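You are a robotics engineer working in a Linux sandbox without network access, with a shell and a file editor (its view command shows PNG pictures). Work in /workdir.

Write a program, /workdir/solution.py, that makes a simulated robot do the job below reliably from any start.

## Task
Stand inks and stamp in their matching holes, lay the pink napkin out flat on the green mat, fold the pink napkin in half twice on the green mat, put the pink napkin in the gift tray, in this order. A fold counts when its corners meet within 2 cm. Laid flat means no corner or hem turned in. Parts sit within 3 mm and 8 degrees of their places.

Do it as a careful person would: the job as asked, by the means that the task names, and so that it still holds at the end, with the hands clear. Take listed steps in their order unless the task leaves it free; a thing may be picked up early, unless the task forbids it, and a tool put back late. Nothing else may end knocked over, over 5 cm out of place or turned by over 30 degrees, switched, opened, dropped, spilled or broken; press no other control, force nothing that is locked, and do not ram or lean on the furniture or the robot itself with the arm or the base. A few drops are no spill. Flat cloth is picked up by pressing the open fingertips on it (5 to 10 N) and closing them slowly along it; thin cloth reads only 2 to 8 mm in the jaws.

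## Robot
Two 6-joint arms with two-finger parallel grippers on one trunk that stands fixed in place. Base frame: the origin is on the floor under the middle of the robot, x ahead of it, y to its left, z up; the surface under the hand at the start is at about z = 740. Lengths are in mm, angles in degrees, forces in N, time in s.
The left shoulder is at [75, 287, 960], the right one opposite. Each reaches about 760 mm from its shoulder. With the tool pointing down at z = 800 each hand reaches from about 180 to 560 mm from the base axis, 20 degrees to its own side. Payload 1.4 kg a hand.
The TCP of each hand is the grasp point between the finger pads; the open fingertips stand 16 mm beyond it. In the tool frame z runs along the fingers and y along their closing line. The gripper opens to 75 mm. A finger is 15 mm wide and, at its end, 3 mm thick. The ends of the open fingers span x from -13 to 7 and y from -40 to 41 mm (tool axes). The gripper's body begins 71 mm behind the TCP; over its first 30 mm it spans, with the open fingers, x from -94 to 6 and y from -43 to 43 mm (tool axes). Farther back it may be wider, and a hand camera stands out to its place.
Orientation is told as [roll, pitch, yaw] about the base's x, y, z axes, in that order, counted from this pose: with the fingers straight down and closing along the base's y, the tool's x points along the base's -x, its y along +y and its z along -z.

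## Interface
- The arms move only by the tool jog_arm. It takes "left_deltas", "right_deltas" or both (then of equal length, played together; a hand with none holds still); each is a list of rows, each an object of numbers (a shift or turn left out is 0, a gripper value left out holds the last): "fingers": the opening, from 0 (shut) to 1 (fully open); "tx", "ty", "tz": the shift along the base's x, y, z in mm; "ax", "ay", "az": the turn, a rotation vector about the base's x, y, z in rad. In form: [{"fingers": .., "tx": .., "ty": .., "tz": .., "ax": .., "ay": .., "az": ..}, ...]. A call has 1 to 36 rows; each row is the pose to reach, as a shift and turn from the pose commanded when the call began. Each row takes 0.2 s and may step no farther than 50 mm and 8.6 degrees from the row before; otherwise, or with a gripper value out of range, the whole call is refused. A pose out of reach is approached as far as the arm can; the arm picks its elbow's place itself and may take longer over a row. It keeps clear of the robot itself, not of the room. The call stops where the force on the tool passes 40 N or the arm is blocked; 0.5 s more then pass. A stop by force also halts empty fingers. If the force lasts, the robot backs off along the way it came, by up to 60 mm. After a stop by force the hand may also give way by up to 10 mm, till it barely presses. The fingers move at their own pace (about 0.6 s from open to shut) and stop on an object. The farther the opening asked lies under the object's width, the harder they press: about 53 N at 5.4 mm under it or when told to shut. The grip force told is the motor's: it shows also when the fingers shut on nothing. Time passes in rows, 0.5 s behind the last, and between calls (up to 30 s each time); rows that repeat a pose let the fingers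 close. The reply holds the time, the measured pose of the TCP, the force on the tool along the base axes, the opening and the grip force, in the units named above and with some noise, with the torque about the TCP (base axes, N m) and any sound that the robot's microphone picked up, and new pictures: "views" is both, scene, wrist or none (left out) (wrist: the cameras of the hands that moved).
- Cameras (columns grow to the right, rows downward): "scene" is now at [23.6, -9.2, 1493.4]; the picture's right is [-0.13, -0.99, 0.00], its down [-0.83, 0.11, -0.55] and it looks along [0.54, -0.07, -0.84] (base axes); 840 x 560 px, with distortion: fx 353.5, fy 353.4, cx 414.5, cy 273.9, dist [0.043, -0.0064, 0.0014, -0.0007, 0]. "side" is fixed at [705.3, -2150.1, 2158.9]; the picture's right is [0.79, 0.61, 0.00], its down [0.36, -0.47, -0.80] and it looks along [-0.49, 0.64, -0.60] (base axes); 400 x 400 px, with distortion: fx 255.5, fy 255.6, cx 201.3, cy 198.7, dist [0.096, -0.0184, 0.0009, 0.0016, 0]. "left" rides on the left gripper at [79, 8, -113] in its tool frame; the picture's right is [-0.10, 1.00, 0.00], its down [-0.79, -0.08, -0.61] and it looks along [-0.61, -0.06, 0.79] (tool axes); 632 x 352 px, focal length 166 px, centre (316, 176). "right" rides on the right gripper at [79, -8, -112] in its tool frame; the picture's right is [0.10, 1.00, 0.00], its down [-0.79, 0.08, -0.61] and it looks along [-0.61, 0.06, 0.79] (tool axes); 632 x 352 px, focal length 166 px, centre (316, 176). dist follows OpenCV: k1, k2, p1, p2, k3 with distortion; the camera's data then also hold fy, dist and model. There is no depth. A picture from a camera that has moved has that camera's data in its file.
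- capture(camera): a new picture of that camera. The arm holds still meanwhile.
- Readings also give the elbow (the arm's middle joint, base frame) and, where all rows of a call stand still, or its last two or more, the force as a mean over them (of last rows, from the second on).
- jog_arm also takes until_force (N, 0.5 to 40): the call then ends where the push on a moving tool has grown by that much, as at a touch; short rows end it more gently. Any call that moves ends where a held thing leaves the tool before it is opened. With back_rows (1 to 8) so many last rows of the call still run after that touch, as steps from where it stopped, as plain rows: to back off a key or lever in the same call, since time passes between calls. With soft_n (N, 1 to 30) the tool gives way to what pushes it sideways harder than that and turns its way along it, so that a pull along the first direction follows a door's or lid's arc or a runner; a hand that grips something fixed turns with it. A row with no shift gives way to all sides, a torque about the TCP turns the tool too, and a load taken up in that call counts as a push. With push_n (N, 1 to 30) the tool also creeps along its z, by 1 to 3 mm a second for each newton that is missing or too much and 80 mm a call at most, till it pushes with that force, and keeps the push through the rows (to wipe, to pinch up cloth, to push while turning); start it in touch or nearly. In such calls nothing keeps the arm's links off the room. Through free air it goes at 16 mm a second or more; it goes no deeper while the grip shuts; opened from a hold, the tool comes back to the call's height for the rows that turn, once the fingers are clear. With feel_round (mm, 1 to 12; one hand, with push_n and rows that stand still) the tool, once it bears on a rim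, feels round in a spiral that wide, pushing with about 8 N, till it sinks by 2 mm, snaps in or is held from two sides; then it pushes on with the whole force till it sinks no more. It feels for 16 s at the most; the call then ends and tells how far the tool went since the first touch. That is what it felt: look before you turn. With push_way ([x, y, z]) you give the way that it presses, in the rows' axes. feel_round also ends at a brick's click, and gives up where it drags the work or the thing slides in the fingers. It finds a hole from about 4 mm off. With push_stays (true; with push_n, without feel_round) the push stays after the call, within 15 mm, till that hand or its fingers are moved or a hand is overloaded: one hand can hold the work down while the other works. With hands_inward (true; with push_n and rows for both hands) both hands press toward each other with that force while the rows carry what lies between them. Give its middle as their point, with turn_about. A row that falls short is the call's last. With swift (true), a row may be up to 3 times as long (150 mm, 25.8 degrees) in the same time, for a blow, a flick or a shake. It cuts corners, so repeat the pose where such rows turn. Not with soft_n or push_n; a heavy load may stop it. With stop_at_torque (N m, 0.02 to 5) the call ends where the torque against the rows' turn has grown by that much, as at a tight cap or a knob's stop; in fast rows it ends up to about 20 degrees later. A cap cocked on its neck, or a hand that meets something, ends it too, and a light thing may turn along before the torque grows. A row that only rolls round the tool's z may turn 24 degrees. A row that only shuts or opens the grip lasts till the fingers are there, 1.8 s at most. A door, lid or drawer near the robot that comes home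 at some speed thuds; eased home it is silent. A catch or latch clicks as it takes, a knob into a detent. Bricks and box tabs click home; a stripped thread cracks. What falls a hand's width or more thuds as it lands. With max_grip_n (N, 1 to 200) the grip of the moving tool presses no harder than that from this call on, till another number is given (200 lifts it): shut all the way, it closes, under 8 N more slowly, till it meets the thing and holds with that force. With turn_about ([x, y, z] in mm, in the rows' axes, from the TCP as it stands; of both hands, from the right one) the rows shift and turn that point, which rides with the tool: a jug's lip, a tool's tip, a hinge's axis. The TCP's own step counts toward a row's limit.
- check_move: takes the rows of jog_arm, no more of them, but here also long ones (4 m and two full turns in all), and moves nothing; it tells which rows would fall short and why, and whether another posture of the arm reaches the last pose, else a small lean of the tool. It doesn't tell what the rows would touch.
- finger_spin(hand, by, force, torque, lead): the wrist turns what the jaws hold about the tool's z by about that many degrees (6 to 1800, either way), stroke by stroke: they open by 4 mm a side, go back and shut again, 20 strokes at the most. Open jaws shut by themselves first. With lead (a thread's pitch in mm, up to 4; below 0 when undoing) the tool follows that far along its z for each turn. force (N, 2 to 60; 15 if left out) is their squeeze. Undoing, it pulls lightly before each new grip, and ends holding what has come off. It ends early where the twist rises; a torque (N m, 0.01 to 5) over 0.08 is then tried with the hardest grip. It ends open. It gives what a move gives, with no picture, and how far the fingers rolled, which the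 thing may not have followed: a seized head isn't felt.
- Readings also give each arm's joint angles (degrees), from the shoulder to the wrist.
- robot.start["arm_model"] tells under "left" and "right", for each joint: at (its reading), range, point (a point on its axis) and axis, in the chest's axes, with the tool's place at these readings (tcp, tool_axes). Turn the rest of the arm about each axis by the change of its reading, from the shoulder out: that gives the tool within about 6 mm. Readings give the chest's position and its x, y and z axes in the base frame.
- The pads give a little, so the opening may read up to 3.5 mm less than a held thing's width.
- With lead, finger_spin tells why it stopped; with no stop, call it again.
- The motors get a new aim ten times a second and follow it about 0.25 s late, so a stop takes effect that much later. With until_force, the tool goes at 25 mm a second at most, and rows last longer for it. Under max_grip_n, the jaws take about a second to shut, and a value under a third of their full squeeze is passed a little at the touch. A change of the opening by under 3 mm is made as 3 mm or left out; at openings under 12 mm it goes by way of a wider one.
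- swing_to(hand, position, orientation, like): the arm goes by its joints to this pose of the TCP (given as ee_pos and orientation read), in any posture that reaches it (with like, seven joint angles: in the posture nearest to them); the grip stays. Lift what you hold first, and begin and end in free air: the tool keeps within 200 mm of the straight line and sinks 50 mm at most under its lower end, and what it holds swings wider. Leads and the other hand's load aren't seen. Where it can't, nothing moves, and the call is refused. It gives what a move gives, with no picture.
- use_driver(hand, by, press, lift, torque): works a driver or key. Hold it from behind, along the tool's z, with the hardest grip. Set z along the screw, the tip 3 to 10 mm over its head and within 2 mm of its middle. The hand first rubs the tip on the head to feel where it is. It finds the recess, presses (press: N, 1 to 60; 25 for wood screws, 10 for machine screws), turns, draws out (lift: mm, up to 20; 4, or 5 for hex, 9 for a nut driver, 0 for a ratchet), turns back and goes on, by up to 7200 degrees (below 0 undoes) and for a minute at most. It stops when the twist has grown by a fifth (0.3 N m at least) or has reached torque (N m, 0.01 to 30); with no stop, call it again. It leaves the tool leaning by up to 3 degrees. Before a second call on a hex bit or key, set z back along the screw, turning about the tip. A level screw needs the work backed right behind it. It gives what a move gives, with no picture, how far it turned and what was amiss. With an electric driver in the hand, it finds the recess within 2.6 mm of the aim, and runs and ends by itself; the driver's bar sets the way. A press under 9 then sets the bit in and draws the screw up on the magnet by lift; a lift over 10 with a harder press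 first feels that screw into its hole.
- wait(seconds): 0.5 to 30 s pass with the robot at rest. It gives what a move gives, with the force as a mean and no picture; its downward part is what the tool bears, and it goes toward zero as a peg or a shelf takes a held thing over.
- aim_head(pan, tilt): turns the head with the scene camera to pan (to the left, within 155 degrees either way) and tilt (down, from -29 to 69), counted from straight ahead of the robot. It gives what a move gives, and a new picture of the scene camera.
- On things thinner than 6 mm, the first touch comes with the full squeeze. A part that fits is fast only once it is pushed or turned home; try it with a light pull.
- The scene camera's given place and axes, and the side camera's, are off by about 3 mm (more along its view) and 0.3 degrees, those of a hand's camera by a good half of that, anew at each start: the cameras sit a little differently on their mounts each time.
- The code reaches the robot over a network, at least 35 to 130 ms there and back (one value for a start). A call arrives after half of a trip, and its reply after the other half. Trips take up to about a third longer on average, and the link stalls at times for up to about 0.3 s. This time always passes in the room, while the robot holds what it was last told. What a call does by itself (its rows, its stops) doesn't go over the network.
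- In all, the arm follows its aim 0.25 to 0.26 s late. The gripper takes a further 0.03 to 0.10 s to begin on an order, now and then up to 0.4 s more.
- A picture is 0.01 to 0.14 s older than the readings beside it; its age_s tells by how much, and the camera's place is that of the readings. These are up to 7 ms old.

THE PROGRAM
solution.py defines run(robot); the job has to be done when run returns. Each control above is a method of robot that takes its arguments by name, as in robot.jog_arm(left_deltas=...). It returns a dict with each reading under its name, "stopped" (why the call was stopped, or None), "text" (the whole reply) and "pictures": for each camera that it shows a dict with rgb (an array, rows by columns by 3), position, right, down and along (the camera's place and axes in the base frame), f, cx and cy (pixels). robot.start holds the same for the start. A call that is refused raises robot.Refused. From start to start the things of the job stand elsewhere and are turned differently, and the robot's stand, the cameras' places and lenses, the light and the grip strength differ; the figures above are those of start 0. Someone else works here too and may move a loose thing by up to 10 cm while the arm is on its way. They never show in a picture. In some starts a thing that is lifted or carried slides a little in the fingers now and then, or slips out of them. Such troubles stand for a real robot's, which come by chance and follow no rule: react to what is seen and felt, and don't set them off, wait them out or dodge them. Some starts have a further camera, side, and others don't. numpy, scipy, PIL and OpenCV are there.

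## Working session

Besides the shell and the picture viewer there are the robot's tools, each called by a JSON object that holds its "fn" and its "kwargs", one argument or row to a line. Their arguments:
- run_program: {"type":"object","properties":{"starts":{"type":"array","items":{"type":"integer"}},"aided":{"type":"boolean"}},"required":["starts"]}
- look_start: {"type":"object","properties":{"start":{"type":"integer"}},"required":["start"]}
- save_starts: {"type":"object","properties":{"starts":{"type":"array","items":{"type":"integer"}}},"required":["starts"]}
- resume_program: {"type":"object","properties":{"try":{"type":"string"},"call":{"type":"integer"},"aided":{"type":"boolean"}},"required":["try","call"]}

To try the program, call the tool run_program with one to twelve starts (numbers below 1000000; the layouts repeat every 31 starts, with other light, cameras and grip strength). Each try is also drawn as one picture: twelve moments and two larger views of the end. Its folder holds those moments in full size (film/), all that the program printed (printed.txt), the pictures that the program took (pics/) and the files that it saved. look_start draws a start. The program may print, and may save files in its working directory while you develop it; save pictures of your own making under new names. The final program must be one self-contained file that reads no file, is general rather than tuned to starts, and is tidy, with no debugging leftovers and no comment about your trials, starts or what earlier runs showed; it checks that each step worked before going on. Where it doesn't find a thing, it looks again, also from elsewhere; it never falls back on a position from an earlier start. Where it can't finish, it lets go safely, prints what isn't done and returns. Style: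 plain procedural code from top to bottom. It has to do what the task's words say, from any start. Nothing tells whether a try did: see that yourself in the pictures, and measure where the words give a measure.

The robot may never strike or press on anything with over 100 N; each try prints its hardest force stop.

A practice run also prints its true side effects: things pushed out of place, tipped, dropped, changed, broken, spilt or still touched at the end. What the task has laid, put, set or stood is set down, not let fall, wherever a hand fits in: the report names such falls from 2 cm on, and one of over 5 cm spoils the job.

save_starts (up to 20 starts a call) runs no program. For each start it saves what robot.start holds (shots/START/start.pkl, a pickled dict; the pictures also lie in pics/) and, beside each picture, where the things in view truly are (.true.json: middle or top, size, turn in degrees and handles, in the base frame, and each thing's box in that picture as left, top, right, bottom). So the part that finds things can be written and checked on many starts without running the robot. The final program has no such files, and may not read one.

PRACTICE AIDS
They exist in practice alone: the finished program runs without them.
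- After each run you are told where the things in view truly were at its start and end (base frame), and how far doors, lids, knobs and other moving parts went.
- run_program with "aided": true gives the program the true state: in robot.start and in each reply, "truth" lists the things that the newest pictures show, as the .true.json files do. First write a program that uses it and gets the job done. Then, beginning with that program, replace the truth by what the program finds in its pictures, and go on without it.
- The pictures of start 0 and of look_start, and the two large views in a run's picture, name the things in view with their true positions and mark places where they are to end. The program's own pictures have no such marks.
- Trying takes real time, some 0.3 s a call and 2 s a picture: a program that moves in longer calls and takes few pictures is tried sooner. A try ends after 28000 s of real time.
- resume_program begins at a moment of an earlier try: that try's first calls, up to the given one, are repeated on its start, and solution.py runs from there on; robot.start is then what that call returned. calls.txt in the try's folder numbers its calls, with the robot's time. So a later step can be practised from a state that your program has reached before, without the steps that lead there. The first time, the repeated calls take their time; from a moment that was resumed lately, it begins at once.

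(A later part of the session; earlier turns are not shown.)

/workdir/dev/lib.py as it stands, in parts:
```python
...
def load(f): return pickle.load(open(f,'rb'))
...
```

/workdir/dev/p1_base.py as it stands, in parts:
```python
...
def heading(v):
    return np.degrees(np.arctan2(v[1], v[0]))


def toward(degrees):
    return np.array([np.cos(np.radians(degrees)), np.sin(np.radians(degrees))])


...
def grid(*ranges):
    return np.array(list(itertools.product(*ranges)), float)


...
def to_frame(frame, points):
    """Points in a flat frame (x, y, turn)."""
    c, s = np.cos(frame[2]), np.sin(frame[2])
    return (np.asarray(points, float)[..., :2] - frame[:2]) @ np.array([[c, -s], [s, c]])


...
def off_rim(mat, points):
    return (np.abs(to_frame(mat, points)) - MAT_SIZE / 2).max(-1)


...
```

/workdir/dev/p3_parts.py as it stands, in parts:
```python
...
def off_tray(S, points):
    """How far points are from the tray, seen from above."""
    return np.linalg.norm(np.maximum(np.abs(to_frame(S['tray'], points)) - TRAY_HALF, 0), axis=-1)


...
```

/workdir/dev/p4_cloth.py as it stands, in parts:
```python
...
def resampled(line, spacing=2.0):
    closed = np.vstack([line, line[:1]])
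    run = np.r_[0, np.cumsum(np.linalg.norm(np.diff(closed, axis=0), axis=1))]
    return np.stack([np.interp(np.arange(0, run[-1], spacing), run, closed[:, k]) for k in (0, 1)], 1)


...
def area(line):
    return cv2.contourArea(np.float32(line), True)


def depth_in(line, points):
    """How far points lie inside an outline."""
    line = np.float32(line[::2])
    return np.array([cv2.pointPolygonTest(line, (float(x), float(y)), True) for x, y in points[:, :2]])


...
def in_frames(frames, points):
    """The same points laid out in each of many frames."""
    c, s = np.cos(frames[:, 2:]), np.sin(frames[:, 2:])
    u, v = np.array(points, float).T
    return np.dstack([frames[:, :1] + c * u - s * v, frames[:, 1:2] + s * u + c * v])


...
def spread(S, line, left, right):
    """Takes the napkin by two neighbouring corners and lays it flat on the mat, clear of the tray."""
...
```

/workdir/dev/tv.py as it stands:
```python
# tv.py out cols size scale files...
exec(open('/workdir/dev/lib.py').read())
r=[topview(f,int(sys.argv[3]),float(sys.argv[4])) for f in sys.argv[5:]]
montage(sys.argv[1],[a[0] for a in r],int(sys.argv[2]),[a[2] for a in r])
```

View /tmp/a.png

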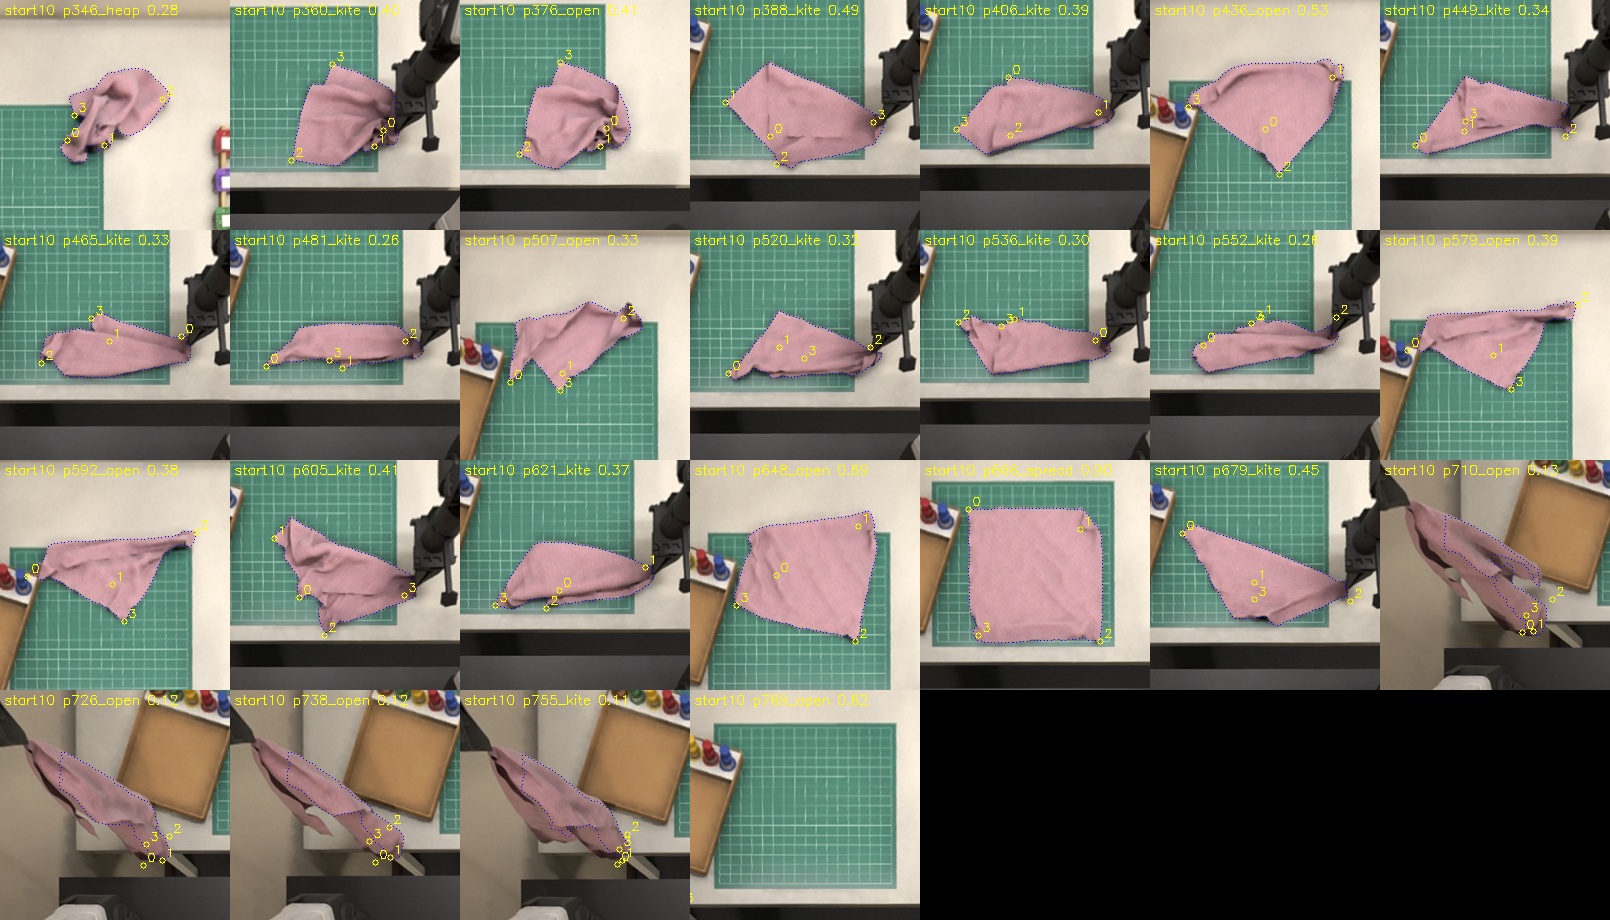

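```bash
cd /workdir && python3 dev/tv.py /tmp/a.png 8 200 2.6 $(for s in 0 2 4 7 14; do ls runs/023_start$s/p*_head_{heap,kite,open}.pkl | sort; done | head -64)
```

```text
(no output)
```

View /tmp/a.png

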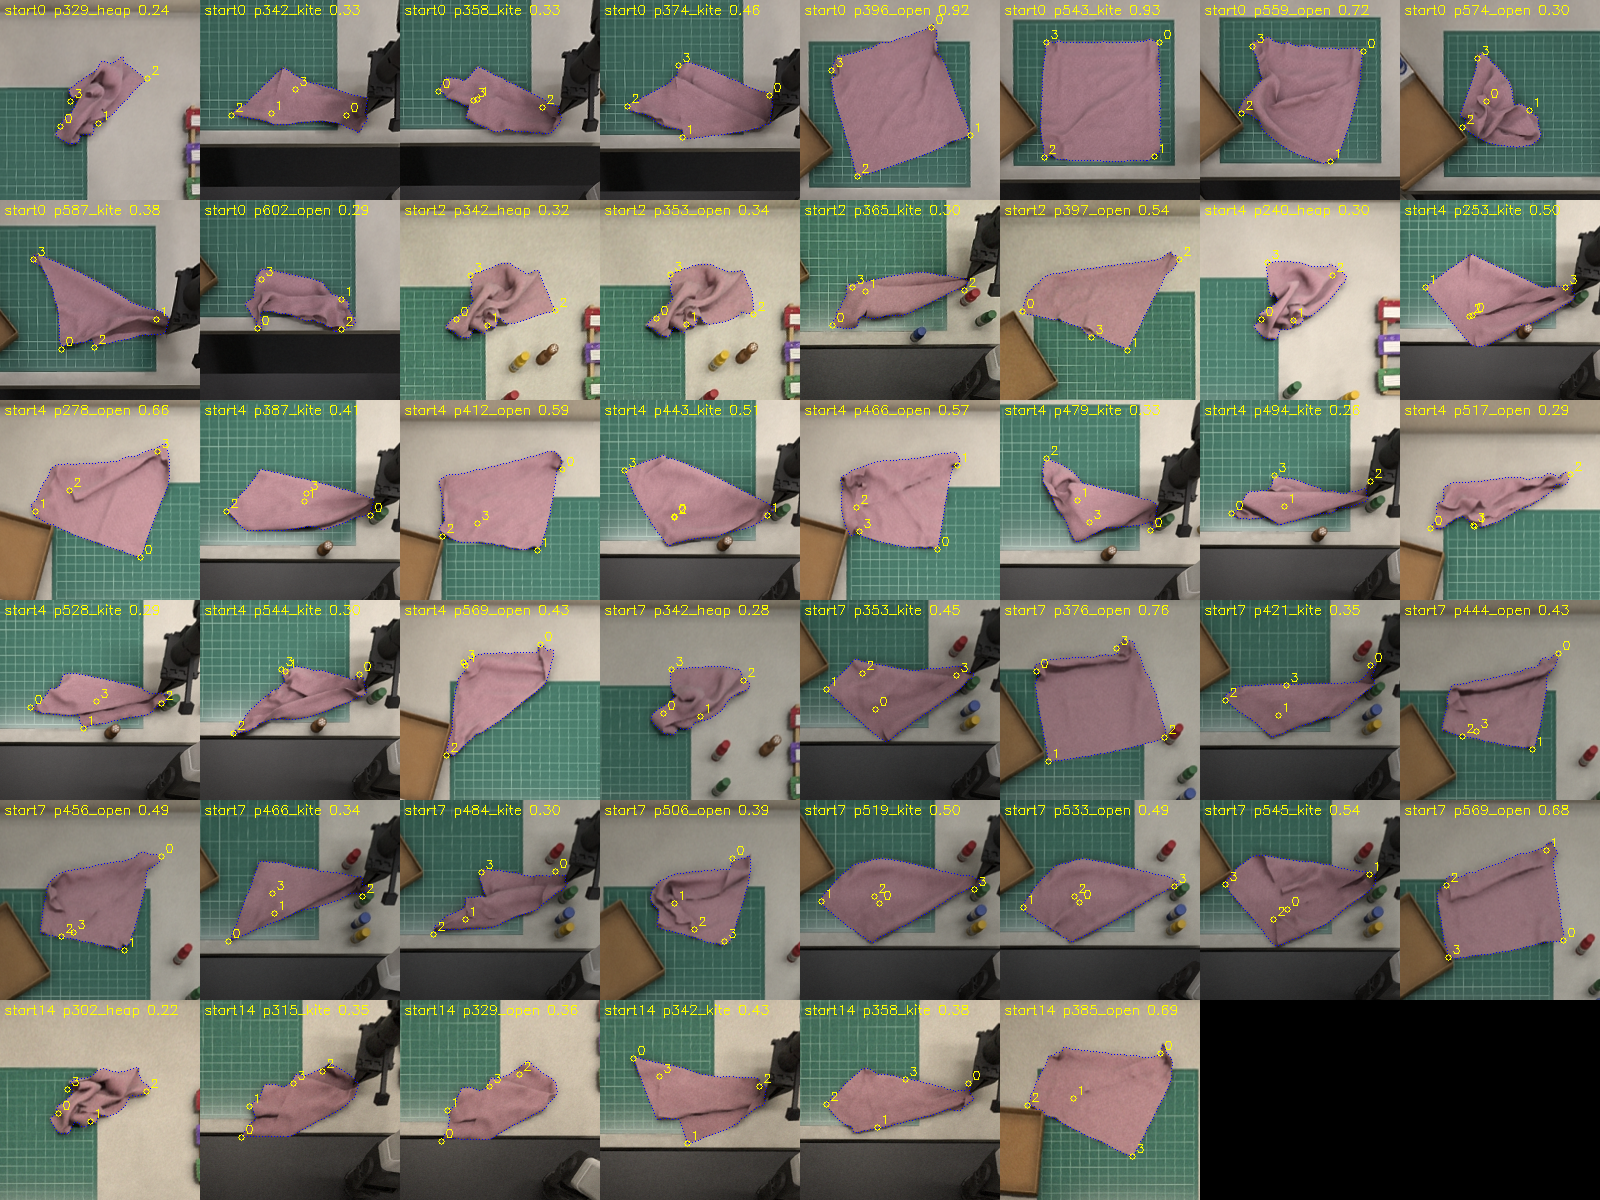

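```bash
cd /workdir && cat > dev/t17.py <<'E'
exec(open('/workdir/dev/lib.py').read())
def four_corners(line):
    box = cv2.boxPoints(cv2.minAreaRect(np.float32(line))).astype(float)
    box = box[::1 if area(box) > 0 else -1]
    sides = []
    for start, end in zip(box, np.roll(box, -1, 0)):
        along, inward = to_frame(np.r_[start, np.radians(heading(end - start))], line).T
        size = np.linalg.norm(end - start)
        near = (np.abs(along - size / 2) < 0.38 * size) & (inward < 60)
        sides.append(cv2.fitLine(np.float32(line[near]), cv2.DIST_HUBER, 2, 0.01, 0.01).reshape(2, 2))
    return np.array([b + v * np.linalg.solve(np.c_[u, -v], b - a)[1] for (u, a), (v, b) in zip(np.roll(sides, 1, 0), sides)])
for f in sorted(glob.glob('runs/023*/*spread.pkl')):
    pic,T,H,W,mat=load(f);line=pic['line'];n=T['pink napkin']
    if n['lies_open']<0.88: continue
    C=four_corners(line);tc=np.array(n['own_corners'])
    dent=depth_in(resampled(C),line).max();blunt=np.linalg.norm(line[:,None]-C,axis=2).min(0).max()
    hull=cv2.convexHull(np.float32(line))[:,0];notch=depth_in(resampled(hull),line).max()
    sides=np.linalg.norm(C-np.roll(C,1,0),axis=1);ts=np.linalg.norm(tc-np.roll(tc,1,0),axis=1)
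    print(f[9:-16],n['lies_open'],'A %.3f dent %4.1f blunt %4.1f notch %4.1f'%(area(line)/312**2,dent,blunt,notch),sides.astype(int),'true',ts.astype(int),int(tc[:,2].max()),int(n['top_z']))
E
python3 dev/t17.py | sort -k4 -r
cat > dev/t18.py <<'E'
exec(open('/workdir/dev/lib.py').read())
for s in range(20):
    T={t['name']+('_top' if 'top' in t else ''):t for t in (lambda j:j if isinstance(j,list) else j['things'])(json.load(open(glob.glob('shots/%d/pics/*scene.true.json'%s)[0])))}
    mat=np.r_[T['green mat_top']['top'][:2],0];t=T['gift tray'];out=[]
    for shift in (0,40):
        best=(1e9,)
        for d in (range(30,151,30) if shift else [0]):
            S={'tray':np.r_[t['centre'][:2]+shift*toward(d),np.radians(t['yaw'])]}
            frames=grid(mat[0]+np.arange(-40,41,5),mat[1]+np.arange(-130,1,5),np.radians(np.arange(-18,19,3)))
            sq=np.array([(-157,-157),(157,-157),(157,157),(-157,157)],float)
            ok=off_tray(S,in_frames(frames,resampled(sq,12))).min(1)>10
            frames=frames[ok];cells=grid(np.linspace(-150,150,21),np.linspace(-150,150,21))
            over=off_rim(mat,in_frames(frames,sq)).max(1);k=over.argmin()
            best=min(best,(round(over[k]),d,round(np.degrees(frames[k,2])),round((off_rim(mat,in_frames(frames[k:k+1],cells))>0).mean(),2)))
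        out.append(tuple(float(b) for b in best))
    print(s,mat[:2],t['centre'][:2],t['yaw'],out)
E
python3 dev/t18.py
```

```text
start0/p502 0.97 A 0.998 dent 15.3 blunt 21.4 notch  3.3 [304 314 318 314] true [310 303 302 302] 761 761
start14/p443 0.97 A 0.997 dent  9.6 blunt 12.8 notch  7.1 [312 307 317 313] true [306 311 310 291] 746 755
start0/p448 0.96 A 0.992 dent  6.0 blunt  8.6 notch  5.6 [312 312 310 311] true [302 308 311 300] 757 757
start14/p461 0.95 A 0.986 dent  6.7 blunt  9.9 notch  3.4 [317 316 303 307] true [302 301 310 304] 750 755
start14/p517 0.96 A 0.984 dent  5.0 blunt  7.3 notch  6.0 [308 312 301 317] true [308 310 304 303] 749 751
start14/p426 0.96 A 0.982 dent  5.4 blunt  7.6 notch  3.8 [310 303 315 308] true [303 311 302 309] 746 751
start0/p517 0.96 A 0.980 dent 14.8 blunt 21.6 notch  7.6 [302 316 315 306] true [302 293 302 302] 761 761
start4/p343 0.95 A 0.979 dent 11.4 blunt 16.8 notch  3.7 [311 310 308 311] true [303 289 294 299] 744 756
start4/p308 0.96 A 0.979 dent  8.7 blunt 13.2 notch  4.1 [307 309 312 310] true [294 291 294 312] 743 756
start4/p325 0.95 A 0.977 dent  9.2 blunt 13.6 notch  3.0 [315 310 306 308] true [301 290 294 297] 744 753
start2/p434 0.96 A 0.977 dent  4.5 blunt  6.6 notch  4.1 [305 306 308 315] true [307 306 303 310] 744 752
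start7/p619 0.95 A 0.976 dent  8.9 blunt 10.6 notch 10.1 [304 305 314 313] true [297 302 306 289] 757 761
start14/p408 0.95 A 0.971 dent 19.9 blunt 16.6 notch 11.5 [303 305 317 314] true [298 307 313 281] 744 760
start14/p555 0.93 A 0.967 dent  6.3 blunt  8.3 notch  8.2 [309 307 311 301] true [307 303 296 303] 752 754
start0/p532 0.94 A 0.960 dent 15.3 blunt 22.4 notch 12.9 [295 319 316 297] true [283 301 302 299] 761 761
start14/p499 0.94 A 0.958 dent 10.8 blunt 12.1 notch  9.5 [295 300 320 313] true [299 309 310 280] 751 758
start14/p575 0.93 A 0.958 dent 10.4 blunt 13.4 notch 10.3 [316 309 304 299] true [306 292 281 307] 752 759
start7/p601 0.92 A 0.958 dent  9.7 blunt 14.4 notch  7.6 [299 310 302 315] true [286 298 300 289] 753 758
start14/p481 0.93 A 0.957 dent  7.5 blunt 10.7 notch 12.8 [311 318 301 294] true [305 290 305 304] 748 756
start0/p428 0.93 A 0.954 dent 19.4 blunt 23.1 notch 10.2 [311 309 305 305] true [286 307 289 287] 754 759
start7/p408 0.93 A 0.951 dent 25.4 blunt 36.2 notch  8.9 [299 303 317 314] true [259 309 276 267] 752 763
start2/p415 0.94 A 0.951 dent  8.8 blunt  9.4 notch 10.9 [306 296 305 314] true [312 289 293 314] 744 757
start2/p467 0.93 A 0.950 dent  9.9 blunt 10.5 notch  8.7 [300 301 306 313] true [307 294 295 305] 743 758
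start0/p411 0.92 A 0.945 dent 19.3 blunt 23.8 notch 10.3 [311 311 298 300] true [284 302 297 286] 755 760
start0/p484 0.92 A 0.945 dent  9.1 blunt 11.7 notch  6.3 [306 289 311 314] true [306 277 289 293] 758 760
start2/p452 0.92 A 0.944 dent 10.9 blunt  9.8 notch 10.5 [299 298 300 317] true [308 291 288 315] 743 762
start7/p634 0.91 A 0.941 dent  8.1 blunt 12.1 notch 11.6 [302 311 310 289] true [299 304 280 288] 754 760
start14/p537 0.91 A 0.935 dent  8.0 blunt  9.4 notch 10.2 [312 304 288 303] true [289 304 301 304] 749 760
start2/p563 0.9 A 0.935 dent  2.6 blunt  6.1 notch 12.7 [311 291 309 289] true [311 302 292 296] 743 768
start2/p485 0.91 A 0.933 dent  5.5 blunt  5.6 notch 16.9 [313 303 302 285] true [313 311 276 309] 743 765
start10/p666 0.9 A 0.932 dent 23.1 blunt 32.3 notch  9.9 [313 305 295 305] true [288 262 261 282] 754 758
start2/p507 0.91 A 0.928 dent  8.7 blunt 10.4 notch 18.5 [312 299 307 281] true [313 296 282 309] 743 768
start0/p466 0.89 A 0.925 dent  7.2 blunt 10.0 notch 11.8 [276 309 305 310] true [302 276 286 301] 761 762
start2/p578 0.89 A 0.921 dent  8.8 blunt  9.8 notch 11.0 [310 287 309 291] true [313 287 288 292] 743 768
start2/p545 0.9 A 0.921 dent  8.4 blunt 11.9 notch 12.9 [306 289 313 283] true [295 307 306 253] 743 760
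start2/p527 0.88 A 0.909 dent  5.1 blunt  7.6 notch 13.2 [293 291 310 287] true [310 293 298 289] 743 768
0 [525. -50.] [485.0, 254.0] 125.0 [(-23.0, 0.0, 0.0, 0.0), (-33.0, 30.0, 0.0, 0.0)]
1 [425.   0.] [519.0, 330.0] -34.0 [(-33.0, 0.0, 0.0, 0.0), (-33.0, 30.0, 0.0, 0.0)]
2 [ 425. -100.] [388.0, 220.0] -149.0 [(-28.0, 0.0, 0.0, 0.0), (-33.0, 30.0, 0.0, 0.0)]
3 [475. -50.] [474.0, 189.0] -77.0 [(10.0, 0.0, 3.0, 0.01), (-28.0, 90.0, 0.0, 0.0)]
4 [ 425. -100.] [388.0, 236.0] -106.0 [(-33.0, 0.0, 0.0, 0.0), (-33.0, 30.0, 0.0, 0.0)]
5 [425. 100.] [440.0, 441.0] -171.0 [(-33.0, 0.0, 0.0, 0.0), (-33.0, 30.0, 0.0, 0.0)]
6 [475. -50.] [400.0, 293.0] -19.0 [(-33.0, 0.0, 0.0, 0.0), (-33.0, 30.0, 0.0, 0.0)]
7 [425. -50.] [400.0, 173.0] -148.0 [(67.0, 0.0, 0.0, 0.19), (27.0, 90.0, 0.0, 0.1)]
8 [475.  50.] [521.0, 309.0] 25.0 [(27.0, 0.0, 0.0, 0.1), (-13.0, 90.0, 0.0, 0.0)]
9 [425.   0.] [460.0, 289.0] 151.0 [(-3.0, 0.0, 0.0, 0.0), (-33.0, 60.0, 0.0, 0.0)]
10 [475. -50.] [503.0, 238.0] 70.0 [(-28.0, 0.0, 0.0, 0.0), (-33.0, 30.0, 0.0, 0.0)]
11 [425.  50.] [479.0, 272.0] -105.0 [(17.0, 0.0, 0.0, 0.05), (-13.0, 60.0, 0.0, 0.0)]
12 [475.  50.] [527.0, 440.0] 86.0 [(-33.0, 0.0, 0.0, 0.0), (-33.0, 30.0, 0.0, 0.0)]
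13 [475.   0.] [424.0, 329.0] -2.0 [(-33.0, 0.0, 0.0, 0.0), (-33.0, 30.0, 0.0, 0.0)]
14 [425.   0.] [413.0, 344.0] 170.0 [(-33.0, 0.0, 0.0, 0.0), (-33.0, 30.0, 0.0, 0.0)]
15 [475.  50.] [503.0, 356.0] -156.0 [(-23.0, 0.0, 0.0, 0.0), (-33.0, 30.0, 0.0, 0.0)]
16 [525.  50.] [562.0, 263.0] -112.0 [(47.0, 0.0, 0.0, 0.14), (7.0, 60.0, 0.0, 0.0)]
17 [375.  50.] [360.0, 354.0] 74.0 [(-33.0, 0.0, 0.0, 0.0), (-33.0, 30.0, 0.0, 0.0)]
18 [ 425. -100.] [414.0, 238.0] -85.0 [(-33.0, 0.0, 0.0, 0.0), (-33.0, 30.0, 0.0, 0.0)]
19 [425. -50.] [450.0, 241.0] 33.0 [(-3.0, 0.0, 0.0, 0.0), (-33.0, 60.0, 0.0, 0.0)]
```

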